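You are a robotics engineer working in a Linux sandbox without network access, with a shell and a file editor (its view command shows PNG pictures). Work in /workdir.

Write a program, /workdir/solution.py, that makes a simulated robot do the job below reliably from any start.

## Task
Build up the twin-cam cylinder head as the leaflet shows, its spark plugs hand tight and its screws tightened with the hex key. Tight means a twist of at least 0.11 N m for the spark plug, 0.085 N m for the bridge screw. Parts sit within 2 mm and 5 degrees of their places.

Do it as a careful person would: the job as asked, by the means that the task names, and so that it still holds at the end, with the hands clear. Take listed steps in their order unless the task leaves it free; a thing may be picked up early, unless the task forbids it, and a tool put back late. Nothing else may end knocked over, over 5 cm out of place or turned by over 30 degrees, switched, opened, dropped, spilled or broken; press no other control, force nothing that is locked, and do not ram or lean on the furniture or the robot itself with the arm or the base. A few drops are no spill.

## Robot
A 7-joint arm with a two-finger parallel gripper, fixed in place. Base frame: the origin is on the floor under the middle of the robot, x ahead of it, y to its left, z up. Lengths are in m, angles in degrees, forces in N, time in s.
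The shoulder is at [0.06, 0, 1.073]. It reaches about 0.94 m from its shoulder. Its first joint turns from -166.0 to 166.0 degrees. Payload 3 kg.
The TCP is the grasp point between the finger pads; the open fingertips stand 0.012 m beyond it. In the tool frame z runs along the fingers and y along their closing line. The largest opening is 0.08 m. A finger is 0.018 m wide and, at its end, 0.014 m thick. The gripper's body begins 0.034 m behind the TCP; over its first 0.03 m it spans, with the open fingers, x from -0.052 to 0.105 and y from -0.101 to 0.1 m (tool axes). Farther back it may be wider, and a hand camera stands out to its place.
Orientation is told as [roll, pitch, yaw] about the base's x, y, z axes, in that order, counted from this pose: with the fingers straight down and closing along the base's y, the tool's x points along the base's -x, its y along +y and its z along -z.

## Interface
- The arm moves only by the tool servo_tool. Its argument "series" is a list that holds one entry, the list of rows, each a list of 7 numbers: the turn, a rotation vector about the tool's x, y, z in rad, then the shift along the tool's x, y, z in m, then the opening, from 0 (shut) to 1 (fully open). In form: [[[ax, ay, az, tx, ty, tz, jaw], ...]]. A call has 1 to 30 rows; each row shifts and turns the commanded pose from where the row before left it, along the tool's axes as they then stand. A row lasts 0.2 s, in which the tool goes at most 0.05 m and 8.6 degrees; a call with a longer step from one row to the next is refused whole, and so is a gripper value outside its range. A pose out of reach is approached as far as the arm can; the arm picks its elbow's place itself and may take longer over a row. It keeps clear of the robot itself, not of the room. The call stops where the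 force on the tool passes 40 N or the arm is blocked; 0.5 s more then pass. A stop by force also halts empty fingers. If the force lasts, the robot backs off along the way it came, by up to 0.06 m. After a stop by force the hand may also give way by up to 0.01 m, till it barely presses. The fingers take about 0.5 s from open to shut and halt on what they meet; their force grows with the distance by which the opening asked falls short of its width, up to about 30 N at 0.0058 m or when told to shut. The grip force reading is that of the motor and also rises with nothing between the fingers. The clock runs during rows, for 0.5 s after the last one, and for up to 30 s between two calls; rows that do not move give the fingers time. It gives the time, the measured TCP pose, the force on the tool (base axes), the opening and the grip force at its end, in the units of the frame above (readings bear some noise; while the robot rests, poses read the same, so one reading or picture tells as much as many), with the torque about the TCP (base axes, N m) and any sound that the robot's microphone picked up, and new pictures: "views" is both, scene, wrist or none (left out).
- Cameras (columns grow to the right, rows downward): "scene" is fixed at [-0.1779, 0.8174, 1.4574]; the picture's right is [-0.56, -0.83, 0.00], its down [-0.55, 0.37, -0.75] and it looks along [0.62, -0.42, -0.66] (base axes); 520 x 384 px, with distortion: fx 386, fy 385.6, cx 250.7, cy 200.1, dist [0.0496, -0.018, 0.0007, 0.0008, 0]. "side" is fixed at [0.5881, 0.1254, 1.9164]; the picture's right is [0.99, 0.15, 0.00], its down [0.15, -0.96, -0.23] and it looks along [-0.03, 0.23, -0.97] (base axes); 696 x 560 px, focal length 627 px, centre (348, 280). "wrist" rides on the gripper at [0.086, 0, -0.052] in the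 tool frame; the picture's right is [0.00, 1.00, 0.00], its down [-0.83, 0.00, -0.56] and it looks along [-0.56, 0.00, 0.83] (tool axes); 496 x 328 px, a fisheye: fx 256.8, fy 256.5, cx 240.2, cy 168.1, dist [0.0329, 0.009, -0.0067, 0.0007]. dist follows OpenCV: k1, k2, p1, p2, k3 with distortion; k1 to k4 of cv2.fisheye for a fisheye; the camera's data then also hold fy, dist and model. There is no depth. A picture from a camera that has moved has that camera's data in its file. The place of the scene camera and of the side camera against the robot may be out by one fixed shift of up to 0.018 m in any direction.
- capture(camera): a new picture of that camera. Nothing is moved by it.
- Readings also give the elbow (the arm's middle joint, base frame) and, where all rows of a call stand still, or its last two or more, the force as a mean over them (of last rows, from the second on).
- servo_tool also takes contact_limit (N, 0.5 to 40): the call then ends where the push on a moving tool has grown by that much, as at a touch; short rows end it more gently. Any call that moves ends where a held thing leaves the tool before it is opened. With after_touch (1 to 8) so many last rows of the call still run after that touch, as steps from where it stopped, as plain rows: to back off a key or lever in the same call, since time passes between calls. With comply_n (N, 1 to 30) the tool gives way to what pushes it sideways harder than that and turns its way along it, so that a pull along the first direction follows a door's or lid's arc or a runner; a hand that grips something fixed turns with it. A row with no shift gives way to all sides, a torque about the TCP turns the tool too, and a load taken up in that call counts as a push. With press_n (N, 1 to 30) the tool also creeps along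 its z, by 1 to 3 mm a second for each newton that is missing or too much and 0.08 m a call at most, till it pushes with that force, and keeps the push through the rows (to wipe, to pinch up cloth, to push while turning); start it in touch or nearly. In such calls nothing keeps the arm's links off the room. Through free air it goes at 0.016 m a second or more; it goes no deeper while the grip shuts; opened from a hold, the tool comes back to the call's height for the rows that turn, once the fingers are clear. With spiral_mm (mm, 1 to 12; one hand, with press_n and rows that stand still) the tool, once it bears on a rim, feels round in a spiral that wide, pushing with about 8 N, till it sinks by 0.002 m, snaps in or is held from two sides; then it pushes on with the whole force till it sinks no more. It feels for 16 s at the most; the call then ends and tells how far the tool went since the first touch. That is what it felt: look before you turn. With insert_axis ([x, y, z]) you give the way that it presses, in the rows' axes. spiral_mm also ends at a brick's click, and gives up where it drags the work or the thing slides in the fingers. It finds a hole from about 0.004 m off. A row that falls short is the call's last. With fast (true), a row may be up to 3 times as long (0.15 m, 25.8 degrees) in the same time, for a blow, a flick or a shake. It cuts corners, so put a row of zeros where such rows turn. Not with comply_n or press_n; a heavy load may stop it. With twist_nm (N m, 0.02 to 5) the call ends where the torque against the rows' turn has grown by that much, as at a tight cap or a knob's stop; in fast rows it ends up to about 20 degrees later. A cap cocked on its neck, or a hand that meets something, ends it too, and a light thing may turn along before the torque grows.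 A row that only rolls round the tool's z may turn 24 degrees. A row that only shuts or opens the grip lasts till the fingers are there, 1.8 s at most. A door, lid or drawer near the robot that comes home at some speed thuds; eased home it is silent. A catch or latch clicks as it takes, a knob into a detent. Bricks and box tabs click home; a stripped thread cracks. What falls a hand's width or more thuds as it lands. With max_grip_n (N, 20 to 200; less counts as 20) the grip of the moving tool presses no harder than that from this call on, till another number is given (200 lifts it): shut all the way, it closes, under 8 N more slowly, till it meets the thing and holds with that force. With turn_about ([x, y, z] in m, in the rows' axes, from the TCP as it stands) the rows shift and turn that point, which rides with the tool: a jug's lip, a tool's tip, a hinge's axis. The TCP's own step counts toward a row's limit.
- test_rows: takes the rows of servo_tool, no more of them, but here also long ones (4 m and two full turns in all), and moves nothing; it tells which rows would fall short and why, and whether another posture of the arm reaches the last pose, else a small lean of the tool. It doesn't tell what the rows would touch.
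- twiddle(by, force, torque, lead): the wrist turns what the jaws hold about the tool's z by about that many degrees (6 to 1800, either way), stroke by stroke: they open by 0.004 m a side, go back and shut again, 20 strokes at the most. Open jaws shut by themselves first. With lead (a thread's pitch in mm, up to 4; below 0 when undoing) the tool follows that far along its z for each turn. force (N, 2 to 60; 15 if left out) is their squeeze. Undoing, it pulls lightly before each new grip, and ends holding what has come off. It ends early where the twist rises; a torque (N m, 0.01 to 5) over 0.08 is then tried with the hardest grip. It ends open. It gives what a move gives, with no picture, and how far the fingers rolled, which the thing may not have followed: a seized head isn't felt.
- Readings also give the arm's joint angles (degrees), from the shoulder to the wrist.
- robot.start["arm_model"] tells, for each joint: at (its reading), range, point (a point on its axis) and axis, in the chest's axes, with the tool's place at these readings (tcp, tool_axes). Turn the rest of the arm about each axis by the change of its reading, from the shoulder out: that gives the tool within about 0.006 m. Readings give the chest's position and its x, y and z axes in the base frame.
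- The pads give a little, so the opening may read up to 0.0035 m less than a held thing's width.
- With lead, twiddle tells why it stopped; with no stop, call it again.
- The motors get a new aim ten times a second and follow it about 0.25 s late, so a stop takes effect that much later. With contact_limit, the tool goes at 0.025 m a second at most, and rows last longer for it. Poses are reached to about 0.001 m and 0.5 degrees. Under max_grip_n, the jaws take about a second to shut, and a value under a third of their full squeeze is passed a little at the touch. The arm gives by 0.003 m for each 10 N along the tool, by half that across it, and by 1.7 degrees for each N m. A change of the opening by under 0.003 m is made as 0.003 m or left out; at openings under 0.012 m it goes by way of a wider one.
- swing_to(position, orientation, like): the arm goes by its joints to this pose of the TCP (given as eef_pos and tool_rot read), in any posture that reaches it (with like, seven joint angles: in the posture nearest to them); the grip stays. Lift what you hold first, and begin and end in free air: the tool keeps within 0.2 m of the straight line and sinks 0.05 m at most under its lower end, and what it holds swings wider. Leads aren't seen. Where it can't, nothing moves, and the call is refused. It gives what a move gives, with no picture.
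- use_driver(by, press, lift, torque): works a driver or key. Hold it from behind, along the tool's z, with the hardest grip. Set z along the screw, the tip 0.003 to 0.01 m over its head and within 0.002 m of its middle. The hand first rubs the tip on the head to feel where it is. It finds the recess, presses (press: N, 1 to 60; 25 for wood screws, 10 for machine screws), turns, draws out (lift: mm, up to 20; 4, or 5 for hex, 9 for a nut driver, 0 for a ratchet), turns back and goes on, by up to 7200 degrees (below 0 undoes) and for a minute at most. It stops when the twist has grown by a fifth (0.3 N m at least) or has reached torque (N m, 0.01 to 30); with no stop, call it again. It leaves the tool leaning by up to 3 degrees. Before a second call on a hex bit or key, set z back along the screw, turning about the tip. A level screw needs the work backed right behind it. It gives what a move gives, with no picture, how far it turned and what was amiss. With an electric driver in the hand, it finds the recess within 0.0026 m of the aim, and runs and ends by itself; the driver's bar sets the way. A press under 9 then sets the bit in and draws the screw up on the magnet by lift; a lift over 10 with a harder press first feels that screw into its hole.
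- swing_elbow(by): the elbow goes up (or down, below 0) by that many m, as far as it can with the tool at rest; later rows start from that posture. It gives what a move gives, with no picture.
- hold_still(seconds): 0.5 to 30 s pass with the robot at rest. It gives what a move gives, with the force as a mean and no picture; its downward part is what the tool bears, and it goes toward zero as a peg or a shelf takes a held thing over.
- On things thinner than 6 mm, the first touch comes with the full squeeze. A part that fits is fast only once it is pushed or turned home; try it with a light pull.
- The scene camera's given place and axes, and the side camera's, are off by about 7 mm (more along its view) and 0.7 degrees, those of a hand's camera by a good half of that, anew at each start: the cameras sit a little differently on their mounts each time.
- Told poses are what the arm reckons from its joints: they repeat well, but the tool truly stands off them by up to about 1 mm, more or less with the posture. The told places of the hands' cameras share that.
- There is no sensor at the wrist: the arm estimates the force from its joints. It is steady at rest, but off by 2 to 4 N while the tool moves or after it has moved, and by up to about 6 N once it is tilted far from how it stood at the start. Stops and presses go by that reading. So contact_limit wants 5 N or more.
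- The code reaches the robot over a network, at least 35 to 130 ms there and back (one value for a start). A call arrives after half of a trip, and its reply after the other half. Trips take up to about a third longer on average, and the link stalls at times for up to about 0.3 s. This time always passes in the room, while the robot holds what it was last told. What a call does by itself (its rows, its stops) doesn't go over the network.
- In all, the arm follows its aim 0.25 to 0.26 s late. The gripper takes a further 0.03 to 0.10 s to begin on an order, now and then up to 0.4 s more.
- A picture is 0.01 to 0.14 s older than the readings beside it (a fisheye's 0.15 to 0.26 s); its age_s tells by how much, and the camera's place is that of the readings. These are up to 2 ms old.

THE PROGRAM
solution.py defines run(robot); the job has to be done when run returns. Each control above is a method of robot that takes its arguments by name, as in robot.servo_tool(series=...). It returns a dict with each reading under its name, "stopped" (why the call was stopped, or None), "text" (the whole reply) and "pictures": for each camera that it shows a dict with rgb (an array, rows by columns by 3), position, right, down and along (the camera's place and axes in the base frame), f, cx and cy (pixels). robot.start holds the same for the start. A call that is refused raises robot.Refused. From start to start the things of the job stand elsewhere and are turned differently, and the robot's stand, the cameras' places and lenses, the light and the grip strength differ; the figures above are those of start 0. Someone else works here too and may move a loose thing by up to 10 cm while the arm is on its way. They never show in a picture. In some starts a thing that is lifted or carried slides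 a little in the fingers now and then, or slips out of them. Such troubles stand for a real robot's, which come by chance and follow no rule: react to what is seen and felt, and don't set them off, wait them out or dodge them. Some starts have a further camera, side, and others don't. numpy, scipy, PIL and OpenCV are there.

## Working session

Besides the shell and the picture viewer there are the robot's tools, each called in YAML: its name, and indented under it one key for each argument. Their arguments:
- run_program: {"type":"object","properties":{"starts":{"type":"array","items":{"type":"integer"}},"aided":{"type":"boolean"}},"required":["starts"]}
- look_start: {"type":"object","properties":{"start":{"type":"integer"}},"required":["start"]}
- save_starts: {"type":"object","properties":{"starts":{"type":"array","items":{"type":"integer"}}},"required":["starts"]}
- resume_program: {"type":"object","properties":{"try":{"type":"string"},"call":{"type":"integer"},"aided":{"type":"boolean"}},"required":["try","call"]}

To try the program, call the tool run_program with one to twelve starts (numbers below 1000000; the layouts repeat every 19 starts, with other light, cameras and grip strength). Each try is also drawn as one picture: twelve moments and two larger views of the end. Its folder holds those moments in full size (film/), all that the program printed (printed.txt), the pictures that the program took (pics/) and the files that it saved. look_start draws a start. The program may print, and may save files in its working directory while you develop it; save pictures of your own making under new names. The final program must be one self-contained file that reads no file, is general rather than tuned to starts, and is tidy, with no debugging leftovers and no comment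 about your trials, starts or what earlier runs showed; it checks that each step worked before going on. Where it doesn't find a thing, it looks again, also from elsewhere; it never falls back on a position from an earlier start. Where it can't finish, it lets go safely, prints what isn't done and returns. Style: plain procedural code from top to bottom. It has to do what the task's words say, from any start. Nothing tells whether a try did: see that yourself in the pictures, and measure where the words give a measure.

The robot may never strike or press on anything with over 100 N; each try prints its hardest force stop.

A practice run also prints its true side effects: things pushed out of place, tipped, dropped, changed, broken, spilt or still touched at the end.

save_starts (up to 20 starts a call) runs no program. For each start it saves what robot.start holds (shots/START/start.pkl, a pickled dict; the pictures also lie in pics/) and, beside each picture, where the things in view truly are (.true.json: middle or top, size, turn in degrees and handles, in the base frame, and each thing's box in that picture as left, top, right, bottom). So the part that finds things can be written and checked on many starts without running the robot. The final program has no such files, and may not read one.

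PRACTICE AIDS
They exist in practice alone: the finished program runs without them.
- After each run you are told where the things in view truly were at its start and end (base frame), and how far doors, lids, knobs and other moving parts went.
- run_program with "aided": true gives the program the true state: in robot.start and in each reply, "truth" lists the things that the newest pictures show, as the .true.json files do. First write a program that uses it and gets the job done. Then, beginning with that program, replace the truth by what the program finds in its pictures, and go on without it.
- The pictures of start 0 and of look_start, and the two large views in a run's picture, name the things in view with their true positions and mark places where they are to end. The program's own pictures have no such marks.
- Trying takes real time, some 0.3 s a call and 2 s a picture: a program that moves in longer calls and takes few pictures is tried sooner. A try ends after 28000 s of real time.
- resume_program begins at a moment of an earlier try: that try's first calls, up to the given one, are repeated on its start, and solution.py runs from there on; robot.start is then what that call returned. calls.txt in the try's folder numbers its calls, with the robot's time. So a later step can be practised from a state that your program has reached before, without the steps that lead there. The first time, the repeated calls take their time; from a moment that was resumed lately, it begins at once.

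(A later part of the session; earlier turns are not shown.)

```bash
cd /workdir; for r in runs/030_* runs/029_* runs/028_*; do echo $r $(grep -o "open [-0-9.]* g [0-9.]*" $r/all.txt | awk '$2<4.5{print $2"/"int($4)}' | sort | uniq -c | sort -k1,1nr | head -8 | awk '{printf "%s(x%s) ",$2,$1}'); done; W=200 dev/lg 030_start42 600 717 'refit\|forget\|look_round\|recover\|gauge\|use_driver\|find_again' | head -70
```

```text
runs/030_start39 0.0/33(x50) 0.0/32(x7) 2.9/43(x7) 3.0/42(x5) 0.0/28(x4) 3.0/43(x3) 0.0/29(x2) 0.0/34(x1)
runs/030_start40 0.0/33(x55) 0.0/32(x6) 0.0/34(x1)
runs/030_start42 0.0/18(x55) 0.0/17(x52) 0.0/15(x9) 0.0/14(x4) 0.0/13(x3) 0.0/16(x1) 0.0/19(x1)
runs/030_start48 0.0/22(x53) 0.0/23(x10) 0.0/0(x4) 0.0/21(x2)
runs/030_start49 0.0/18(x64) 0.0/17(x14) 3.5/23(x9) 0.0/19(x8) 3.5/24(x4) 0.0/16(x1)
runs/030_start50 0.0/30(x37) 0.0/31(x35) 3.1/39(x1) 3.1/40(x1) 3.4/39(x1) 3.4/40(x1)
runs/030_start51 0.0/29(x50) 0.0/28(x7) 0.0/26(x4) 0.0/30(x4) 0.0/25(x2) 3.2/37(x2) 3.2/38(x2)
runs/030_start52 0.0/26(x53) 0.0/27(x4) 0.0/0(x3) 0.0/25(x3) 3.0/33(x3) 3.0/34(x1)
runs/030_start57 0.0/29(x70) 0.0/30(x6) 3.3/38(x4) 0.0/28(x1)
runs/030_start60 0.0/32(x64) 0.0/33(x5)
runs/030_start62 0.0/27(x75) 0.0/26(x16) 0.0/23(x4) 0.0/25(x4) 0.0/24(x3) 3.4/34(x2) 3.4/35(x2)
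runs/030_start65 0.0/21(x37) 0.0/20(x36) 0.0/19(x4)
runs/029_start22 0.0/29(x12) 0.0/28(x1)
runs/029_start24 0.0/30(x41) 0.0/29(x9) 3.2/39(x6) 0.0/20(x3) 0.0/21(x3) 3.2/38(x2) 0.0/27(x1) 0.0/28(x1)
runs/029_start26 0.0/17(x22) 0.0/16(x4)
runs/029_start34 0.0/16(x16) 0.0/15(x4)
runs/029_start36 0.0/20(x13) 3.6/25(x3) 3.6/26(x1)
runs/029_start37 0.0/16(x17) 0.0/17(x3)
runs/028_start19 0.0/23(x72) 0.0/22(x5) 0.0/24(x2)
runs/028_start2 0.0/22(x57) 0.0/23(x14) 0.0/20(x1)
runs/028_start23 0.0/17(x41) 0.0/16(x32) 0.0/14(x10) 0.0/13(x3) 0.0/15(x1) 0.0/18(x1)
runs/028_start25 0.0/27(x46) 0.0/26(x15) 0.0/28(x1)
runs/028_start26 0.0/17(x43) 0.0/16(x26) 0.0/13(x6) 0.0/0(x5) 0.0/14(x1) 0.0/18(x1)
runs/028_start27 0.0/18(x63) 0.0/19(x11) 0.0/17(x5)
runs/028_start28 0.0/16(x35) 0.0/17(x34) 0.0/15(x2)
runs/028_start32 0.0/28(x80) 0.0/29(x19) 0.0/25(x7) 0.0/27(x7) 0.0/26(x3)
runs/028_start34 0.0/16(x38) 0.0/15(x22) 0.0/14(x6) 0.0/17(x2)
runs/028_start35 0.0/16(x89) 0.0/15(x37) 0.0/14(x5) 0.0/17(x4)
runs/028_start36 0.0/20(x43) 0.0/19(x16) 0.0/18(x5)
runs/028_start37 0.0/16(x43) 0.0/15(x22) 0.0/14(x2) 0.0/17(x2)
 601 1754 second_look -> True 
 601 1754 install screw <-88.0 64.0 20.7|0 0 1> 0.009 0.0108
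 601 1754 best_pick -> {cost=inf} 
 601 1754 best_pick -> {cost=13.97 thing=screw<185.6 44.5 -79.2|-0.01 -0.99 0.10> number=331 tool=<184.4 29.1 -67.2|-0.09 0 -1> way=} 
 601 1754 approach screw<185.6 44.5 -79.2|-0.01 -0.99 0.10> <184.4 29.1 -67.2|-0.09 0 -1> 0.038 
 606 1773 lower -> 0.0007268 <184.5 29.6 -66.5|-0.09 0 -1> off [0.2 0. 0.7]
 607 1774 grasp -> None grip(use 1 w 31) n331 open 30.2
 610 1785 lower -> 0.0004133 <-429.2 -49.0 -66.4|0.04 0.08 -1> off [ 0.3 -0.2 0.4]
 619 1810 FOUND screw<-416.8 -58.5 -79.4|-0.86 0.50 0.10> TRUE-me [ 0.3 0.9 -0.1] tilt 84 me 84.0
 619 1810 best_pick -> {cost=2.894 thing=screw<-416.8 -58.5 -79.4|-0.86 0.50 0.10> number=2 tool=<-441.4 -44.1 -65.4|0.54 -0.32 -0.78> way=} 
 619 1810 approach screw<-416.8 -58.5 -79.4|-0.86 0.50 0.10> <-441.4 -44.1 -65.4|0.54 -0.32 -0.78> 0.017 
 624 1823 lower -> 0.0005982 <-442.1 -44.1 -64.8|0.54 -0.32 -0.78> off [-0.5 -0.2 0.6]
 625 1825 grasp -> None grip(use 0 w 10) n2 open 8.6
 626 1826 insert <-78.5 69.5 59.5|-0.61 -0.35 -0.71> 0.0108
 633 1840 lower -> -0.0005439 <-78.2 69.6 59.0|-0.62 -0.36 -0.70> off [-0.3 0. -0.5]
 636 1845 sits -> True 
 636 1845 install screw <88.0 -64.0 20.7|0 0 1> 0.009 0.0108
 636 1845 best_pick -> {cost=inf} 
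 636 1845 best_pick -> {cost=17.99 thing=screw<40.1 161.4 -79.3|-0.46 -0.88 0.10> number=221 tool=<32.9 148.5 -67.2|0.01 -0.26 -0.97> way=} 
 636 1845 approach screw<40.1 161.4 -79.3|-0.46 -0.88 0.10> <32.9 148.5 -67.2|0.01 -0.26 -0.97> 0.031 
 641 1864 lower -> 6.686e-05 <33.6 148.7 -67.2|0.01 -0.26 -0.97> off [-0.3 -0.5 0.1]
 642 1866 grasp -> None grip(use 1 w 24) n221 open 8.4
 645 1874 lower -> 0.0001908 <-428.6 -49.5 -66.6|-0.22 -0.13 -0.97> off [ 0.6 -0.4 0.2]
 654 1900 FOUND screw<-414.2 -43.5 -79.4|-0.89 -0.45 0.10> TRUE-me [ 0.3 1.2 -0.1] tilt 84 me 84.0
 654 1900 best_pick -> {cost=2.894 thing=screw<-414.2 -43.5 -79.4|-0.89 -0.45 0.10> number=2 tool=<-439.7 -56.4 -65.4|0.56 0.28 -0.78> way=} 
 654 1900 approach screw<-414.2 -43.5 -79.4|-0.89 -0.45 0.10> <-439.7 -56.4 -65.4|0.56 0.28 -0.78> 0.017 
 660 1916 lower -> -0.0001102 <-440.2 -56.1 -65.5|0.56 0.29 -0.78> off [ 0.2 0. -0.1]
 661 1918 grasp -> None grip(use 0 w 10) n2 open 8.9
 662 1919 insert <95.0 -72.4 59.5|-0.45 0.54 -0.71> 0.0108
 663 1921 * servo_tool <-267.0 -76.6 -10.2|0.35 -0.41 -0.84> stopped in row 8: the held thing left the tool; the commanded pose is now the measured one
 663 1921 PRINT Trying again: the screw has slipped out of the fingers
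 670 1940 FOUND screw<-273.6 -79.7 -79.4|-0.97 0.23 0.10> TRUE-me [ 0.2 0.7 -0.1] tilt 84 me 84.0
 670 1940 best_pick -> {cost=2.895 thing=screw<-273.6 -79.7 -79.4|-0.97 0.23 0.10> number=2 tool=<-301.4 -73.2 -65.3|0.61 -0.14 -0.78> way=} 
 670 1940 approach screw<-273.6 -79.7 -79.4|-0.97 0.23 0.10> <-301.4 -73.2 -65.3|0.61 -0.14 -0.78> 0.017 
 675 1951 lower -> 0.000267 <-302.2 -72.8 -65.1|0.61 -0.14 -0.78> off [0. 0.2 0.3]
 676 1953 grasp -> None grip(use 0 w 10) n2 open 8.9
 677 1954 insert <98.8 -65.9 59.5|-0.70 0.12 -0.71> 0.0108
 684 1968 lower -> 0.000435 <98.9 -66.0 60.1|-0.70 0.12 -0.71> off [-0.2 0. 0.4]
 687 1972 sits -> True 
 687 1972 install screw <88.0 64.0 20.7|0 0 1> 0.009 0.0108
 687 1972 best_pick -> {cost=inf} 
 687 1972 best_pick -> {cost=inf} 
 687 1972 plan_drag -> {thing=screw<115.1 24.0 -75.8|0.62 -0.78 -0.04> grip=grip(use 3 w 0) tool=<140.1 5.7 -62.8|-0.48 -0.20 -0.86> step=<-259.4 -584.2 -821.9|0 0 1> cost=14.34} 
 687 1972 drag {thing=screw<115.1 24.0 -75.8|0.62 -0.78 -0.04> grip=grip(use 3 w 0) tool=<140.1 5.7 -62.8|-0.48 -0.20 -0.86> step=<-259.4 -584.2 -821.9|0 0 1> cost=14.34}
 687 1972 approach screw<115.1 24.0 -75.8|0.62 -0.78 -0.04> <140.1 5.7 -62.8|-0.48 -0.20 -0.86> 0
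 689 1986 approach -> False 
 689 1986 best_pick -> {cost=inf} 
 689 1986 best_pick -> {cost=inf} 
 689 1986 plan_drag -> {thing=screw<108.7 20.8 -75.8|0.74 -0.67 -0.04> grip=grip(use 3 w 0) tool=<129.5 0.4 -57.6|-0.59 0.05 -0.81> step=<-285.3 -587.4 -821.9|0 0 1> cost=14.38} 
 689 1986 drag {thing=screw<108.7 20.8 -75.8|0.74 -0.67 -0.04> grip=grip(use 3 w 0) tool=<129.5 0.4 -57.6|-0.59 0.05 -0.81> step=<-285.3 -587.4 -821.9|0 0 1> cost=14.38}
 689 1986 approach screw<108.7 20.8 -75.8|0.74 -0.67 -0.04> <129.5 0.4 -57.6|-0.59 0.05 -0.81> 0
 694 2006 lower -> 0.0008002 <130.9 1.0 -56.8|-0.59 0.05 -0.81> off [-0. -0.2 0.8]
 695 2009 * servo_tool <145.1 -27.8 -62.8|-0.59 0.05 -0.81> 
 702 2026 FOUND screw<124.6 23.7 -79.4|0.44 -0.89 0.10> TRUE-me [-42.7 -74.1 114.9] tilt 0 me 84.0
 702 2026 best_pick -> {cost=inf} 
 702 2026 best_pick -> {cost=29.1 thing=screw<124.6 23.7 -79.4|0.44 -0.89 0.10> number=293 tool=<132.9 9.7 -64.7|-0.50 0.03 -0.87> way=} 
 702 2026 approach screw<124.6 23.7 -79.4|0.44 -0.89 0.10> <132.9 9.7 -64.7|-0.50 0.03 -0.87> 0.039 
 707 2044 lower -> -0.0001968 <131.8 10.0 -64.9|-0.50 0.03 -0.87> off [ 0. 0. -0.2]
 717 2066 FOUND screw<126.0 35.3 -79.4|0.88 -0.47 0.10> TRUE-me [-50.7 -92.2 114.9] tilt 0 me 84.0
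 717 2066 PRINT Trying again: the fingers did not get hold of the screw
 717 2066 best_pick -> {cost=4.894 thing=screw<126.0 35.3 -79.4|0.88 -0.47 0.10> number=2 tool=<151.1 21.9 -65.4|-0.56 0.30 -0.78> way=} 
 717 2066 approach screw<126.0 35.3 -79.4|0.88 -0.47 0.10> <151.1 21.9 -65.4|-0.56 0.30 -0.78> 0.017 
```

```bash
cd /workdir; cat src/75_drag.py
```

```text
# ---------------------------------------------------------------- things that cannot be lifted where they lie

def plan_drag(thing, to_go):
    """The first of up to three straight drags with the fingers that bring a thing to where it can be lifted."""
    kind, maps, points = thing['kind'], surroundings(thing), surface_of(thing['kind'])
    spacing = (0.015, 0.0055) if kind in RODS else (0.02, 0.02)         # what rolls is dragged nearly along its axis
    moves = [(a, b) for a in (-1, 0, 1) for b in (-1, 0, 1) if a or b and kind not in RODS]
    axes = turn(Z, heading(thing['pose'][:3, 2 if kind in RODS else 0]))[:3, :2] * spacing
    firm = relief(0.001, thing, kinds=set(SHAPES) - set(ROUND))         # small parts may be pushed aside, at a cost
    least = min(headroom(firm, thing['pose'][None], points)[0], 0) - 0.001
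    lifting = np.where([grip['use'] <= CARRY for grip in GRIPS[kind]], to_go, np.inf)
    own, tools = grip_costs(kind, thing['pose'], (FIT, CARRY, DRAG, PRESS), maps)
    costs, reached = {(0, 0): own}, {(0, 0): dict(cost=0)}
    for _ in range(3):
        lifts = []
        for cell, before in list(reached.items()):
            for a, b in moves:
                along = costs[cell]
                for n in range(1, 9):
                    last, end = (cell[0] + (n - 1) * a, cell[1] + (n - 1) * b), (cell[0] + n * a, cell[1] + n * b)
                    if end not in costs:
                        pose = shift(axes @ end) @ thing['pose']
                        free, clear = (headroom(terrain, pose[None], points)[0] > least for terrain in (firm, maps[1]))
                        free &= inward(middle_of(kind, pose)) > -0.005
                        costs[end] = grip_costs(kind, pose, (FIT, CARRY, DRAG, PRESS), maps, free)[0] + (0 if clear else 12)
                    along = np.maximum(along, costs[end])
                    if np.isinf(along.min()):
                        break
                    plan = dict(thing=thing, grip=GRIPS[kind][along.argmin()], tool=tools[along.argmin()], step=shift(axes @ end))
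                    plan = {**plan, **before, 'cost': before['cost'] + 6 + along.min() + 0.3 * n}
                    if plan['cost'] < reached.setdefault(end, plan)['cost']:
                        reached[end] = plan
                    lifts.append(dict(plan, cost=plan['cost'] + (costs[end] + lifting).min() + 4 * np.isinf(costs[last] + lifting).all()))
        best = min(lifts, key=lambda plan: plan['cost'], default=dict(cost=np.inf))
        if np.isfinite(best['cost']):
            break
    return best


def drag(plan):
    thing, grip = plan['thing'], plan['grip']
    if not approach(thing, plan['tool'], grip['opening']):
        return
    start = arm['pose']
    if grip['use'] == PRESS:
        push_down(8, still(3) + rows_along([plan['step'] @ start], 0.006))
    else:
        set_jaws(0)
        send(rows_along([shift(0, 0, 0.002) @ plan['step'] @ start], 0.005), contact_limit=20)
        set_jaws(grip['opening'])
    thing['pose'] = shift(*(arm['pose'] - start)[:2, 3], 0) @ thing['pose']
    arm['failed'].append(start)
    rise(0.04, way_out(start))
    find_again(thing)


def carried_over(value, toll):
    """For each spot, the best of these values less the tolls on the way to it."""
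    for n in range(160):
        value = np.maximum(value, cv2.dilate(value, cv2.getStructuringElement((cv2.MORPH_CROSS, cv2.MORPH_RECT)[n % 2], (3, 3))) - toll)
    return value


def prospects(thing, to_go):
    """As a function of places: how easily a thing can be slid from there to a spot where the hand can take it."""
    kind, maps, places, gap = thing['kind'], surroundings(thing), apply(room['head'], SPOTS), gaps(thing, 0.001)
    rest = max(STOCK[kind][1][kind in CAMS:], key=lambda rest: rest[2, :3] @ thing['pose'][2, :3])
    flat = turn(Z, heading((thing['pose'] @ inverse(rest))[:3, 0])) @ rest
    toll = 0.005 * (3 + 3 * (gap < 0.03) + 8 * (gap < 0.013) + 22 * (gap < 0.006) + 30 * (gap == 0)
                    + 600 * np.clip(radius(places) - 0.87, 0, 1) + 30 * (inward(places) < 0))
    away = np.linalg.norm((places - middle_of(kind, thing['pose']))[..., :2], axis=2)
    ease, value = carried_over(-9.0 * (away > 0.005), toll), np.full(gap.shape, -8.0)
    cells = 6 * np.argwhere(((inward(places) > 0.02) & (away > 0.04))[::6, ::6])
    for cell in sorted(map(tuple, cells), key=lambda cell: -ease[cell]):
        if ease[cell] < (value + ease).max():
            break
        pose = shift(places[cell]) @ flat
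        if headroom(maps[8], pose[None], surface_of(kind))[0] > -0.003:
            value[cell] = max(-8, -0.05 * (grip_costs(kind, pose, (FIT, CARRY), maps)[0] + to_go).min())
    value = np.float32(carried_over(value, toll) + 9)
    return lambda places: sample(value, (apply(inverse(room['head']), places) - SPOTS[0, 0])[..., :2] / 0.005)


def shaft_is_clear(tips, turns, among):
    """Whether the key's shaft is clear of these things, for rows of places of its tip and a turn of the key for each row."""
    ring = np.array([(*point, 0.1) for point in [(0, 0), *circle(0.0036, 6)]])
    origins = tips[:, :, None] + (ring @ turns.transpose(0, 2, 1))[:, None]
    clear = np.ones(tips.shape[:2], bool)
    for thing in among:
        if np.linalg.norm(thing['pose'][:3, 3] - tips[0, 0]) < 0.14 + size_of(thing['kind']) / 2:
            ways = -turns[:, None, None, :, 2] @ thing['pose'][:3, :3]
            clear &= cast(SHAPES[thing['kind']], apply(inverse(thing['pose']), origins), ways)[0].min(2) > 0.1
    return clear


def pushed_ends(thing, tips):
    """Where the two ends of a thing are, step by step, as the key's tip goes along each of these level paths."""
    outline = apply(thing['pose'], corners_of(thing['kind']))[:, :2]
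    middle, size, yaw = cv2.minAreaRect(np.float32(outline))
    along = turn(Z, yaw + 90 * (size[1] > size[0]))[:2, 0] * (max(size) / 2 - 0.35 * min(size))
    ends, trail, step = np.tile([middle - along, middle + along], (len(tips), 1, 1)), [], tips[:, 1] - tips[:, 0]
    for tip in tips.transpose(1, 0, 2):
        axis = ends[:, 1] - ends[:, 0]
        at = np.clip(((tip - ends[:, 0]) * axis).sum(1) / (axis ** 2).sum(1), 0, 1)[:, None]
        away = ends[:, 0] + at * axis - tip
        depth = np.maximum(0, 0.35 * min(size) + 0.0026 - np.linalg.norm(away, axis=1, keepdims=True))
        rub = step - unit(away) * (step * unit(away)).sum(1, keepdims=True)
        push = unit(away) * depth + unit(rub) * np.minimum(np.linalg.norm(rub, axis=1, keepdims=True), 0.4 * depth)
        ends = ends + push[:, None] * (np.stack([1 - at, at], 1) / ((1 - at) ** 2 + at ** 2)[:, None])
        ends = ends.mean(1, keepdims=True) + unit(ends[:, 1:] - ends[:, :1]) * np.linalg.norm(along) * [[-1], [1]]
        trail.append(ends)
    return np.stack(trail, 1)


def plan_stroke(thing, value, held):
    """The best way to push a thing a little toward a better place with the tip of the key, which is held in this way."""
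    kind, maps, best = thing['kind'], surroundings(of_kind('key')[0]), dict(gain=0.003)
    middle, others = middle_of(kind, thing['pose']), [other for other in things if other is not thing and other['kind'] != 'key']
    ways, reach = circle(1, 24), size_of(kind) / 2
    offsets, lengths = np.linspace(-reach, reach, 17), np.arange(-reach - 0.01, 0.03, 0.002)
    paths = (middle[:2] + ways[:, None, None] * lengths[:, None] + (ways[:, ::-1] * [-1, 1])[:, None, None] * offsets[:, None, None]).reshape(-1, len(lengths), 2)
    ends = np.pad(pushed_ends(thing, paths), [(0, 0)] * 3 + [(0, 1)])
    values = (0.5 * value(ends.mean(2)) + 0.5 * value(ends).mean(2)).reshape(len(ways), len(offsets), -1)
    gains = minimum_filter1d(values - values[..., :1], 3, axis=1).reshape(len(paths), -1)
    paths = np.pad(paths, [(0, 0), (0, 0), (0, 1)], constant_values=apply(thing['pose'], corners_of(kind))[:, 2].min() + 0.0015)
    turns = np.array([(turn(Z, azimuth(middle) + yaw) @ turn(Y, lean))[:3, :3]
                      for lean in (0, 10, 20, 30, 42) for yaw in range(0, 360, 45 if lean else 360)])
    spins = np.array([turn(Z, spin) @ shift(-TIP) @ inverse(held) for spin in range(0, 360, 30)])
    for i in np.argsort(-gains.max(1)):
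        if gains[i].max() < 1.2 * best['gain']:
            break
        tips = paths[i] + 0.0026 * np.hypot(turns[:, 0, 2], turns[:, 1, 2])[:, None, None] * Z
        free, off_it, strokes = shaft_is_clear(tips, turns, others), shaft_is_clear(tips, turns, [thing]), []
        for n in range(len(turns)):
            first = off_it[n].argmin() - 2
            room_for = np.append(free[n, first:], False).argmin()
            if first >= 0 and room_for > 3 and gains[i, first:first + room_for].max() > 1.2 * best['gain']:
                last = first + gains[i, first:first + room_for].argmax()
                strokes += [(last, [frame(turns[n], tips[n, j]) @ spin for j in (first, last)]) for spin in spins]
        if strokes:
            tools = np.array([stroke[1] for stroke in strokes]).reshape(-1, 4, 4)
            costs = tool_costs(tools, np.full(len(tools), 0.0165), maps)
            costs[headroom(maps[4], tools, apply(held, SHAPES['key'][0]['corners'])) < 0.003] = np.inf
            nets = gains[i, [stroke[0] for stroke in strokes]] / (1 + costs.reshape(-1, 2).max(1) / 20)
            if nets.max() > best['gain']:
                last, tools = strokes[nets.argmax()]
                best = dict(gain=nets.max(), thing=thing, tools=tools, step=shift((ends[i, last] - ends[i, 0]).mean(0)))
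    return best


def best_stroke(kind, to_go, held):
    return max((plan_stroke(thing, prospects(thing, to_go), held) for thing in loose(kind)), key=lambda plan: plan['gain'])


def rake(kind, to_go):
    """Push a thing out with the key's tip, stroke by stroke, till the fingers can take it."""
    for grip in GRIPS['key'][:8:2]:
        if 'thing' in best_stroke(kind, to_go, inverse(grip['pose'])):
            break
    else:
        for thing in loose(kind):
            find_again(thing)
        raise Trouble('the %s lies where neither the hand nor the key gets at it' % kind)
    gauge_key(fetch('key', room['head'] @ shift(0, 0, 0.26), (FIT, CARRY), [other is grip for other in GRIPS['key']]))
    for _ in range(15):
        plan = best_stroke(kind, to_go, arm['held'])
        if 'thing' not in plan:
            break
        (start, end), thing, back = plan['tools'], plan['thing'], shift(0.03 * (plan['tools'][0] @ arm['held'])[:3, 2])
        arm['aim'] = start
        travel(back @ start)
        make_room(start)
        if lower(start) < 0.003:
            send(rows_along([end], 0.002), contact_limit=8)
            thing['pose'] = plan['step'] @ thing['pose']
        arm['failed'].append(start)
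        move(back @ arm['pose'])
        find_again(thing)
        if best_pick(loose(kind), to_go)['cost'] < 18:
            break
    put_aside()


def dislodge(candidates, to_go):
    plan = min((plan_drag(thing, to_go) for thing in candidates), key=lambda plan: plan['cost'])
    if np.isfinite(plan['cost']):
        drag(plan)
    elif candidates[0]['kind'] == 'key':
        raise Lost('the key lies where the hand cannot get at it')
    else:
        rake(candidates[0]['kind'], to_go)
```

```bash
cd /workdir; for r in runs/02[4-9]_* runs/030_*; do [ -f $r/log.txt ] || continue; [ $r = runs/030_start49 ] && continue; grep -B3 "held thing left" $r/log.txt | grep "held thing left\|insert\|set_down\|stow\|grasp" | sed "s|^|$(basename $r) |; s/F \[[^]]*\]//; s/; the commanded.*//; s/  */ /g" | grep "held thing" | cut -c1-150; done; ls -d runs/02[4-9]_* runs/030_* | wc -l
```

```text
025_start14 349 966 * servo_tool <-314.6 52.6 -17.8|-0.01 0.24 -0.97> opening: 0.0 | joints allow a turn about the tool's z of: [170.0, -180.0] | stop
025_start14 349 966 PRINT Trying again: the arm did not get there: stopped in row 2: the held thing left the tool
025_start14 350 968 * servo_tool <-314.3 52.4 11.1|-0.01 0.24 -0.97> opening: 0.0 | joints allow a turn about the tool's z of: [170.0, -180.0] | stopp
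025_start14 805 2034 * servo_tool <146.4 -75.9 68.5|-0.10 0.02 -1.00> opening: 0.0 | joints allow a turn about the tool's z of: [190.0, -140.0] | stop
026_start14 103 365 * servo_tool <102.7 -85.9 56.1|-0.01 -0.01 -1.00> stopped in row 6: the held thing left the tool
026_start14 297 870 * servo_tool <-67.3 -26.9 107.9|0.02 0.17 -0.99> heard: thud | stopped in row 14: the held thing left the tool
027_start14 494 1274 * servo_tool <33.5 138.6 -1.3|0.05 -0.30 -0.95> stopped in row 3: the held thing left the tool
027_start2 169 635 * servo_tool <-225.3 -118.3 -9.5|0.33 0.03 -0.94> stopped in row 7: the held thing left the tool
027_start2 273 843 * servo_tool <-385.7 68.8 26.1|-0.30 -0.14 -0.94> stopped in row 5: the held thing left the tool
027_start2 418 1204 * servo_tool <-260.6 -96.2 -26.9|0.01 -0.01 -1.00> stopped in row 21: the held thing left the tool
027_start2 597 1661 * servo_tool <-220.7 26.9 51.6|0.01 0.00 -1.00> stopped in row 5: the held thing left the tool
027_start2 870 2367 * servo_tool <-399.5 -43.3 -55.8|0.00 -0.24 -0.97> stopped in row 7: the held thing left the tool
027_start24 61 168 * servo_tool <-51.8 -119.8 42.1|-0.00 -0.00 -1.00> heard: thud | stopped in row 8: the held thing left the tool
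027_start26 234 659 * servo_tool <405.9 67.4 75.2|-0.01 -0.03 -1.00> stopped in row 4: the held thing left the tool
027_start26 234 659 PRINT Trying again: the arm did not get there: stopped in row 4: the held thing left the tool
027_start26 1139 2957 * servo_tool <407.4 59.3 74.6|0.01 -0.01 -1.00> stopped in row 4: the held thing left the tool
027_start26 1139 2957 PRINT Trying again: the arm did not get there: stopped in row 4: the held thing left the tool
027_start26 1401 3630 * servo_tool <411.1 58.7 73.3|-0.01 -0.01 -1.00> stopped in row 4: the held thing left the tool
027_start26 1401 3630 PRINT Trying again: the arm did not get there: stopped in row 4: the held thing left the tool
027_start26 1885 4819 * servo_tool <413.1 57.5 73.6|-0.01 0.00 -1.00> stopped in row 4: the held thing left the tool
027_start26 1885 4819 PRINT Trying again: the arm did not get there: stopped in row 4: the held thing left the tool
027_start28 1090 2973 * servo_tool <-312.4 -121.6 40.8|0.01 -0.61 -0.79> stopped in row 14: the held thing left the tool
027_start30 527 1408 * servo_tool <-293.3 -42.8 37.3|-0.70 0.02 -0.71> stopped in row 9: the held thing left the tool
027_start31 85 343 * servo_tool <130.2 9.8 59.8|-0.76 0.04 -0.64> stopped in row 4: the held thing left the tool
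027_start31 371 1081 * servo_tool <74.4 31.8 94.6|0.04 -0.05 -1.00> stopped in row 20: the held thing left the tool
028_start2 506 1502 * servo_tool <178.0 50.1 93.6|-0.06 -0.01 -1.00> heard: thud, thud | stopped in row 5: the held thing left the tool
028_start28 127 527 * servo_tool <18.5 -140.6 25.8|0.12 -0.13 -0.98> stopped in row 4: the held thing left the tool
028_start28 415 1124 * servo_tool <-350.6 -18.7 -17.0|-0.00 -0.10 -0.99> stopped in row 2: the held thing left the tool
028_start28 415 1124 PRINT Trying again: the arm did not get there: stopped in row 2: the held thing left the tool
028_start28 760 2632 * servo_tool <238.3 -146.6 74.8|0.42 0.25 -0.87> stopped in row 4: the held thing left the tool
028_start28 760 2632 PRINT Trying again: the arm did not get there: stopped in row 4: the held thing left the tool
028_start35 60 156 * servo_tool <185.8 103.2 21.2|0.35 0.08 -0.93> stopped in row 5: the held thing left the tool
028_start35 206 722 * servo_tool <26.6 -61.8 90.7|0.35 -0.10 -0.93> heard: thud | stopped in row 9: the held thing left the tool
028_start36 194 688 * servo_tool <-282.9 -211.3 -28.1|0.20 0.28 -0.94> stopped in row 1: the held thing left the tool
029_start22 362 863 * servo_tool <88.4 -59.2 157.4|0.01 0.00 -1.00> stopped in row 7: the held thing left the tool
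029_start22 650 1511 * servo_tool <87.1 64.7 159.5|-0.00 0.01 -1.00> stopped in row 6: the held thing left the tool
029_start24 61 167 * servo_tool <189.8 18.3 17.7|-0.00 -0.00 -1.00> stopped in row 4: the held thing left the tool
029_start24 178 464 * servo_tool <176.1 1.2 -8.0|0.01 -0.00 -1.00> stopped in row 6: the held thing left the tool
029_start24 784 2046 * servo_tool <-88.3 65.0 156.2|0.00 0.01 -1.00> stopped in row 7: the held thing left the tool
029_start26 275 688 * servo_tool <-87.9 -64.2 153.7|-0.00 0.00 -1.00> stopped in row 7: the held thing left the tool
029_start26 624 1531 * servo_tool <89.4 -64.2 158.0|-0.00 0.00 -1.00> stopped in row 7: the held thing left the tool
029_start26 655 1597 * servo_tool <411.0 65.6 74.9|-0.01 0.00 -1.00> stopped in row 4: the held thing left the tool
029_start26 655 1597 PRINT Trying again: the arm did not get there: stopped in row 4: the held thing left the tool
029_start34 115 278 * servo_tool <9.8 -210.7 -40.4|-0.06 -0.63 -0.77> stopped in row 2: the held thing left the tool
029_start34 115 278 PRINT Trying again: the arm did not get there: stopped in row 2: the held thing left the tool
029_start34 768 2083 * servo_tool <130.0 -63.4 171.3|-0.01 -0.00 -1.00> heard: thud | stopped in row 8: the held thing left the tool
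029_start36 180 412 * servo_tool <345.7 136.4 25.4|0.48 0.25 -0.84> stopped in row 5: the held thing left the tool
029_start36 480 1080 * servo_tool <-88.9 68.6 156.0|-0.01 0.00 -1.00> stopped in row 7: the held thing left the tool
029_start36 490 1103 * servo_tool <-93.4 65.5 161.0|-0.00 0.00 -1.00> stopped in row 7: the held thing left the tool
029_start37 307 719 * servo_tool <-88.6 64.0 150.5|-0.00 -0.00 -1.00> stopped in row 7: the held thing left the tool
029_start37 488 1138 * servo_tool <-88.6 -59.7 151.1|0.00 0.00 -1.00> stopped in row 7: the held thing left the tool
030_start42 77 209 * servo_tool <-381.9 -103.1 -19.3|0.52 0.10 -0.85> stopped in row 5: the held thing left the tool
030_start42 663 1921 * servo_tool <-267.0 -76.6 -10.2|0.35 -0.41 -0.84> stopped in row 8: the held thing left the tool
030_start48 372 1110 * servo_tool <208.3 55.8 9.9|0.00 -0.00 -1.00> stopped in row 4: the held thing left the tool
030_start62 210 712 * servo_tool <-163.1 -13.4 30.2|-0.05 0.05 -1.00> stopped in row 8: the held thing left the tool
030_start62 351 1028 * servo_tool <66.8 -57.1 84.5|-0.30 0.06 -0.95> heard: thud | stopped in row 10: the held thing left the tool
030_start62 527 1469 * servo_tool <339.8 -62.6 -39.9|0.48 0.12 -0.87> stopped in row 2: the held thing left the tool
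030_start62 527 1469 PRINT Trying again: the arm did not get there: stopped in row 2: the held thing left the tool
47
```

```bash
cd /workdir; cat src/40_head.py | head -80; cat src/35_shapes.py
```

```text
# ---------------------------------------------------------------- the head and the hand's camera
# The head's frame: the origin is in the middle of its deck, x runs along the camshafts, away from
# their gears, and y toward the inlet side.

DECK = 0.082            # the deck's height over the bench
WALL = 0.0225           # the height of the bearing walls, and of the camshafts' axes, over the deck
WALL_X, CAM_Y, SCREW_Y, DOWEL_Y, PLUG_X = 0.088, 0.043, 0.064, 0.019, 0.042
BORE_X = (-0.0595, -0.0245, 0.0245, 0.0595)


def head_marks():
    marks = [ring_marks(np.array([x, side * CAM_Y, -0.0007]), r, LIGHTER, 24)
             for x in BORE_X for side, r in ((1, 0.0154), (-1, 0.0134))]
    for side in (-1, 1):
        marks.append(ring_marks(np.array([side * PLUG_X, 0, -0.0007]), 0.0072, LIGHTER, 24))
        marks.append(rectangle_marks(np.array([0, side * 0.0625, 0]), 0.0065, 0.0052,
                                     unit([1, 0.4, 0] if side > 0 else [0, 0.7, 0.7]), 0.002))
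        marks += [ring_marks(np.array([side * WALL_X, y, WALL - 0.0003]), 0.003, LIGHTER, 12) for y in (-SCREW_Y, SCREW_Y)]
    return np.vstack(marks)


def pad_marks(opening):
    """Where the dark pads meet the white fingers, in the tool's frame."""
    marks = []
    for side in (-1, 1):
        y = side * (opening / 2 + PAD[0])
        marks.append(line_marks((0.009, y, -0.004), (0.009, y, 0.007), side * LIGHTER, 10))
        y = side * (opening / 2 + PAD[1])
        marks.append(line_marks((-0.007, y, PAD[2]), (0.008, y, PAD[2]), side * LIGHTER, 10))
        y = side * opening / 2
        marks.append(line_marks((0.009, y + side * 0.001, PAD[3]), (0.009, y + side * 0.008, PAD[3]), -side * LIGHTER, 6))
    return np.vstack(marks)


PAD = [0.0092, 0.0085, -0.0058, 0.0091]


def mount_camera(cam):
    """Put a picture of the hand's camera in its true place, and mask out the hand."""
    cam['tool'] = cam['told'] @ inverse(room['told mount'])
    cam['pose'] = cam['tool'] @ room['mount']
    clear = np.zeros(cam['rgb'].shape[:2], np.uint8)
    clear[4:-4, 4:-4] = 1
    half = cam['opening'] / 2
    for side in (-1, 1):
        for lump in ([(-0.0005, -0.006), (-0.0005, 0.012), (0.015, 0.012), (0.016, -0.006)],
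                     [(0.008, -0.006), (0.016, -0.006), (0.028, -0.022), (0.028, -0.04), (0, -0.04), (0.008, -0.02)]):
            points = [(x, side * (half + y), z) for y, z in lump for x in (-0.0095, 0.0095)]
            cv2.fillConvexPoly(clear, cv2.convexHull(project(cam, apply(cam['tool'], points)).astype(np.int32)), 0)
    rim = [(-0.02, y, -0.033) for y in np.linspace(-0.11, 0.11, 23)] + [(0.03, y, -0.033) for y in (0.11, 0, -0.11)]
    cv2.fillPoly(clear, [project(cam, apply(cam['tool'], rim)).astype(np.int32)], 0)
    cam['clear'] = cv2.erode(clear, np.ones((3, 3), np.uint8)).astype(np.float32)
    return cam


def look():
    """A picture from the hand's camera, with the arm at rest. Empty fingers are opened, and a load is masked out."""
    rows = 2
    if not arm['load'] and arm['jaw'] < 1 and headroom(relief(0.004), arm['pose'][None], fingers(0.08))[0] > 0.002:
        arm['jaw'], rows = 1.0, 4
    cam = camera(send(still(rows), views='wrist')['pictures']['wrist'])
    cam.update(told=cam['pose'], opening=arm['opening'], reading=arm['pose'])
    mount_camera(cam)
    if arm['load']:
        cam['clear'][covered(cam, arm['load']['kind'], cam['tool'] @ arm['held'], 4)] = 0
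    return cam


def spot_green_plate(cam):
    """Where a picture shows the head's green base plate, or None."""
    r, g, b = cv2.GaussianBlur(cam['rgb'], (0, 0), 0.8).transpose(2, 0, 1)
    pixels = np.argwhere((g > 1.25 * r) & (g > 1.1 * b) & (g > 20))[:, ::-1]
    points = on_level(cam, pixels, room['bench'] + 0.005)
    points = points[(radius(points) < 1.0) & (radius(points) > 0.25), :2]
    if len(points) < 60:
        return None
    points = points[np.linalg.norm(points - np.median(points, 0), axis=1) < 0.25]
    return np.array([*cv2.minEnclosingCircle(points.astype(np.float32))[0], room['bench'] + DECK]) if len(points) > 50 else None


# ---------------------------------------------------------------- the shapes of things
# A shape is a list of convex solids, given in mm in the thing's own frame.

WOOD, BLACK, STEEL, WHITE, BLUE, RED, BROWN, GREEN, FLOOR, MIRROR, SHADE = range(11)
COLOURS = np.array([[62, 46, 25], [8, 8, 8], [45, 45, 45], [90, 88, 82], [12, 28, 62], [62, 12, 12],
                    [42, 26, 15], [12, 32, 16], [35, 25, 22], [30, 24, 15], [12, 8, 5]])


def solid(corners, colour):
    """A convex solid: its corners, its planes, and points along its edges with the two normals that meet there."""
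    corners = np.array(corners, float) / 1000
    hull = ConvexHull(corners)
    edges = []
    for face, neighbours in enumerate(hull.neighbors):
        for k, other in enumerate(neighbours):
            first, second = hull.equations[[face, other], :3]
            if other > face and first @ second < 0.9999:
                a, b = corners[np.delete(hull.simplices[face], k)]
                n = int(np.clip(np.linalg.norm(b - a) / 0.002, 1, 30))
                edges += [[*(a + (i + 0.5) / n * (b - a)), *unit(b - a), *first, *second] for i in range(n)]
    return dict(corners=corners, planes=np.unique(hull.equations.round(6), axis=0), edges=np.array(edges), colour=colour)


def box(low, high, colour):
    return solid([(x, y, z) for x in (low[0], high[0]) for y in (low[1], high[1]) for z in (low[2], high[2])], colour)


def circle(r, sides=20):
    a = np.linspace(0, 2 * np.pi, sides, endpoint=False)
    return r * np.stack([np.cos(a), np.sin(a)], 1)


def post(low, high, r, colour, at=(0, 0), top_r=None):
    """A cylinder or cone along z."""
    return solid([(*(p + at), z) for z, size in ((low, r), (high, top_r or r)) for p in circle(size)], colour)


def bar(low, high, section, colour):
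    """A prism along x."""
    return solid([(x, *p) for x in (low, high) for p in section], colour)


def lobe(middle, toward):
    nose = 15 * np.array([np.sin(np.radians(toward)), np.cos(np.radians(toward))])
    return bar(middle - 6.2, middle + 6.2, [*circle(12), *(circle(5, 12) + nose)], STEEL)


def camshaft(colour, hub, timing):
    return ([bar(-78, -8.3, circle(8.8), BLACK), bar(-8.3, 8.3, circle(9), colour), bar(8.3, 78, circle(8.8), BLACK),
             bar(78, 99.3, circle(11), STEEL), bar(-101, -78, circle(11), STEEL), bar(-106.5, -100, circle(14), STEEL),
             bar(-112, -106.5, circle(25.5), BLACK), bar(-112 - hub, -112, circle(20), colour)]
            + [lobe(x, timing * np.sign(x)) for x in (-59.5, -24.5, 24.5, 59.5)])


def tappet(r):
    return [post(0, 24, r, MIRROR), post(11, 13.3, r + 0.03, BLACK)]


def bridge():
    """A bar on three feet, with the half-round bearings between them."""
    feet = [[(-72, 0), (-54.3, 0), (-52, 7), (-72, 7)], [(-72, 7), (-52, 7), (-47, 11), (-72, 11)],
            [(-31.7, 0), (0, 0), (0, 7), (-34, 7)], [(-34, 7), (0, 7), (0, 11), (-39, 11)]]
    return ([box((-9, -72, 11), (9, 72, 18), MIRROR)]
            + [bar(-9, 9, np.array(foot) * [side, 1], MIRROR) for foot in feet for side in (-1, 1)]
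            + [post(-0.1, 18.1, r, BLACK, (0, y)) for y, r in ((-64, 2.9), (-19, 3.5), (19, 3.5), (64, 2.9))])


OCTAGON = np.array([(y * a, z * b) for y, z in ((8.2, 6), (4.6, 9.7)) for a in (-1, 1) for b in (-1, 1)])
SHAPES = {
    'plug': [post(0, 12.8, 6.6, BLACK), post(12.8, 21.7, 8.9, STEEL), post(21.7, 32.6, 10.3, STEEL),
             post(32.6, 67.7, 6, WHITE), post(67.7, 75.8, 2.5, STEEL)],
    'large tappet': tappet(15),
    'small tappet': tappet(13) + [post(23, 24.1, 9.75, BLACK)],
    'inlet cam': camshaft(BLUE, 14, -44),
    'exhaust cam': camshaft(RED, 1.5, 44),
    'bridge': bridge(),
    'screw': [post(0, 24.8, 2.75, BLACK), post(24.8, 30.6, 4.8, BLACK)],
    'key': [solid([(x * a, *(p * size)) for x, size in ((33.2, 1), (36.7, 0.6)) for a in (-1, 1) for p in OCTAGON], RED),
            post(-24.5, -9, 4.5, RED, top_r=8), post(-102, -24.5, 2.6, BLACK), box((-5, -4, 9), (5, 4, 9.8), BLACK)],
    'stand': [box((-35, -35, 0), (35, 35, 40), BROWN)],
    'block': [box((-115, -30, 0), (115, 30, 20), BROWN)]
             + [post(19, 20.1, r, BLACK, (x, 0)) for x, r in ((-95, 3.2), (-65, 3.2), (-35, 3.2), (-5, 3.2), (40, 7), (90, 7))],
    'rack': [box((-100, -70, 0), (100, 70, 8), BROWN)]
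            + [bar(x - 6.5, x + 6.5, [(y, 0), (y, 20.5), (y + 15 * a, 35.5), (y + 18 * a, 34), (y + 18 * a, 0)], BROWN)
               for x in (-88, 88) for y in (-40, 40) for a in (-1, 1)],
    'leaflet': [bar(-210, 210, [(2, 0), (0, 3), (166, 249), (168, 246)], WHITE)],
    'head': [box((-121, -96, -82), (121, 96, -73), GREEN), box((-94, -67, -73), (94, 67, -16), STEEL), box((-97.5, -72, -16), (97.5, 72, 0), STEEL)]
            + [part for a in (-1, 1) for b in (-1, 1) for part in (
                post(-73, -66, 6.5, STEEL, (109 * a, 84 * b)), post(22, 31, 3.5, STEEL, (88 * a, 19 * b)),
                box((79 * a, 0, 0), (97.5 * a, 72 * b, 22.5), STEEL), box((8 * a, 66 * b, -59), (76 * a, 77 * b, -21), STEEL),
                box((11 * a, 77 * b, -43), (17 * a, 88 * b, -37), STEEL), box((67 * a, 77 * b, -43), (73 * a, 88 * b, -37), STEEL))],
}
TIP = -0.102 * Z        # the key's tip, in its own frame


def corners_of(kind):
    return np.vstack([part['corners'] for part in SHAPES[kind]])


def size_of(kind):
    return np.ptp(corners_of(kind), axis=0).max()


def middle_of(kind, pose):
    return apply(pose, (corners_of(kind).min(0) + corners_of(kind).max(0)) / 2)


def cast(shape, origins, ways, up=None):
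    """For each ray, how far it goes till it meets the shape (infinity if it does not), and the colour there.

    Polished steel mirrors the bench, but not on faces that are turned up.
    """
    far = np.full(np.broadcast(origins, ways).shape[:-1], np.inf)
    colour = np.full(far.shape, WOOD)
    for part in shape:
        normals, offsets = part['planes'][:, :3], part['planes'][:, 3]
        facing = ways @ normals.T + 1e-12
        meets = -(origins @ normals.T + offsets) / facing
        entries = np.where(facing < 0, meets, -np.inf)
        entry = entries.max(-1)
        nearer = (entry < np.where(facing > 0, meets, np.inf).min(-1)) & (entry < far) & (entry > 0)
        far[nearer], colour[nearer] = entry[nearer], part['colour']
        if part['colour'] == MIRROR and up is not None:
            colour[nearer & ((normals @ up)[entries.argmax(-1)] > 0.13)] = STEEL
    return far, colour


def outline_of(shape, eye, up=Z, others=()):
    """Marks along the edges at which the colour changes, as seen from a point in the shape's frame.

    Others are further shapes, with their poses in that frame, which may hide it or stand behind it.
    """
    edges = np.vstack([part['edges'] for part in shape])
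    sight = edges[:, :3] - eye
    first, second = (edges[:, 6:9] * sight).sum(1), (edges[:, 9:] * sight).sum(1)
    sharp = (edges[:, 6:9] * edges[:, 9:]).sum(1) < 0.8
    keep = (first * second < 0) | (sharp & (first < 0))
    edges, sight = edges[keep], sight[keep]
    side = 0.0004 * unit(np.cross(sight, edges[:, 3:6]))
    ways = unit(np.stack([sight, sight - side, sight + side]))
    far, colour = cast(shape, eye, ways, up)
    own = np.isfinite(far[1:]).any(0)
    for other, pose in others:
        depth, tint = cast(other, apply(inverse(pose), eye), ways @ pose[:3, :3], up @ pose[:3, :3])
        far, colour = np.minimum(far, depth), np.where(depth < far, tint, colour)
    faint = (colour[1] == colour[2]) | np.isin(colour[1:], (WOOD, MIRROR)).all(0)
    keep = (far[0] > np.linalg.norm(sight, axis=1) - 0.0005) & own & ~faint
    return np.hstack([edges[:, :6], unit(COLOURS[colour[2]] - COLOURS[colour[1]])])[keep]


def surface_of(kind):
    return np.vstack([part['edges'][::2, :3] for part in SHAPES[kind]] + [corners_of(kind)])


def covered(cam, kind, pose, margin, colours=()):
    """Where a picture shows a thing, with a margin in pixels. Its parts in these colours are left out."""
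    cover = np.zeros(cam['rgb'].shape[:2], np.uint8)
    for part in SHAPES[kind]:
        points = apply(pose, np.vstack([part['corners'], part['edges'][:, :3]]))
        points = points[angle(points - cam['pose'][:3, 3], cam['pose'][:3, 2]) < 80]
        if len(points) and part['colour'] not in colours:
            cv2.fillConvexPoly(cover, cv2.convexHull(project(cam, points).round().astype(np.int32)), 1)
    return cv2.dilate(cover, np.ones((2 * margin + 1,) * 2, np.uint8)) > 0


def outline_among(thing, pose):
    """The outline of a thing in a pose, among the things near it, as a function of the eye's place."""
    others = [(SHAPES[other['kind']], inverse(pose) @ other['pose']) for other in things
              if other is not thing and other is not arm['load'] and np.linalg.norm(other['pose'][:3, 3] - pose[:3, 3])
              < 0.08 + (size_of(other['kind']) + size_of(thing['kind'])) / 2]
    return lambda eye: outline_of(SHAPES[thing['kind']], eye, pose[2, :3], others)
```

```bash
cd /workdir; for a in "030_start62 345 385" "028_start35 200 240" "027_start31 366 400" "026_start14 292 330"; do echo "== $a"; W=150 dev/lg $a 'refit\|forget\|look_round\|recover\|gauge\|use_driver\|best_pick\|lower' | head -14; done
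```

```text
== 030_start62 345 385
 349 1024 grasp -> None grip(use 0 w 26) n4 open 24.5
 350 1026 insert <60.5 -43.2 15.5|-0.34 0.06 -0.94> 0.0106
 351 1028 * servo_tool <66.8 -57.1 84.5|-0.30 0.06 -0.95> heard: thud | stopped in row 10: the held thing left the tool; the commanded pose is now the
 351 1028 PRINT Trying again: the small tappet has slipped out of the fingers
 352 1030 find_again small tappet<67.0 -57.4 -94.0|-0.03 0.02 1>
 358 1048 FOUND small tappet<100.2 -218.7 -69.1|-0.89 0.46 0> TRUE-me [-0.7 0.4 0.1] tilt 90 me 90.0
 358 1048 approach small tappet<100.2 -218.7 -69.1|-0.89 0.46 0> <86.5 -211.6 -63.5|0.44 -0.23 -0.87> 0.033 
 364 1067 grasp -> None grip(use 1 w 26) n25 open 25.0
 370 1082 find_again small tappet<-239.8 -165.3 -76.0|0.37 0 0.93>
 376 1099 FOUND small tappet<-242.7 -165.4 -58.2|0 0 -1> TRUE-me [-0.7 -0.2 0.2] tilt 180 me 180.0
 376 1099 approach small tappet<-242.7 -165.4 -58.2|0 0 -1> <-242.4 -164.2 -64.4|-0.11 -0.41 -0.91> 0.033 
 382 1118 grasp -> None grip(use 1 w 26) n19 open 25.8
== 028_start35 200 240
 204 718 grasp -> None grip(use 0 w 30) n5 open 29.3
 205 719 insert <23.5 43.2 15.5|0.34 -0.06 -0.94> 0.0106
 206 722 * servo_tool <26.6 -61.8 90.7|0.35 -0.10 -0.93> heard: thud | stopped in row 9: the held thing left the tool; the commanded pose is now the m
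 206 722 PRINT Trying again: the large tappet has slipped out of the fingers
 207 723 find_again large tappet<28.1 -62.0 65.0|-0.03 0 1>
 213 741 FOUND large tappet<62.0 -217.1 -82.1|0 0 1> TRUE-me [0.6 0.5 0.4] tilt 0 me 0.0
 213 741 approach large tappet<62.0 -217.1 -82.1|0 0 1> <62.0 -217.1 -58.4|0 0 -1> 0.037 
 219 756 grasp -> None grip(use 0 w 30) n0 open 29.3
 220 757 insert <24.5 43.0 13.1|0 0 -1> 0.0106
 229 774 press_home large tappet<24.9 43.4 -10.0|0 0 1> <24.5 43.0 -14.6|0 0 1>
 236 786 press_home -> True 
 236 786 install large tappet <59.5 43.0 -14.6|0 0 1> 0.004 0.0106
 236 786 approach large tappet<-347.2 -81.8 -82.2|0 0 1> <-347.3 -82.3 -57.1|0.04 0.17 -0.98> 0.037 
== 027_start31 366 400
 369 1076 grasp -> None grip(use 0 w 18) n0 open 17.6
 370 1076 insert <-2.0 43.0 22.0|0 0 -1> 0.011
 371 1081 * servo_tool <74.4 31.8 94.6|0.04 -0.05 -1> stopped in row 20: the held thing left the tool; the commanded pose is now the measured one
 371 1081 PRINT Trying again: the inlet cam has slipped out of the fingers
 372 1083 find_again inlet cam<75.3 33.3 96.0|-0.04 0.05 1>
 379 1104 search -> None missing ['inlet cam']
 379 1104 take_stock [[-0.17 0.27 ..] [-0.02 0.35 [0.42 0.25 -0.25 -0.42]] [0.12 0.27 ..]]
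== 026_start14 292 330
 295 866 grasp -> None grip(use 0 w 26) n3 open 24.5
 296 867 insert <24.5 -43.5 14.5|0 0.17 -0.98> 0.0106
 297 870 * servo_tool <-67.3 -26.9 107.9|0.02 0.17 -0.99> heard: thud | stopped in row 14: the held thing left the tool; the commanded pose is now the
 297 870 PRINT Trying again: the small tappet has slipped out of the fingers
 298 872 find_again small tappet<-67.1 -26.9 83.0|-0.01 0.01 1>
 304 888 search -> None missing ['small tappet']
 304 888 approach small tappet<-261.0 144.4 -82.0|0 0 1> <-260.3 143.6 -56.0|-0.22 0.26 -0.94> 0.033 
 310 903 grasp -> None grip(use 0 w 26) n5 open 24.8
 311 904 insert <23.5 -43.2 15.5|0.34 0.06 -0.94> 0.0106
 320 920 press_home small tappet<25.2 -43.3 -11.0|0 0 1> <24.5 -43.0 -14.6|0 0 1>
 326 933 press_home -> True 
 326 933 install small tappet <59.5 -43.0 -14.6|0 0 1> 0.004 0.0106
 326 933 take_stock [[-0.17 0.27 ..] [-0.02 0.35 [0.42 0.25 -0.25 -0.42]] [0.12 0.27 ..]]
```

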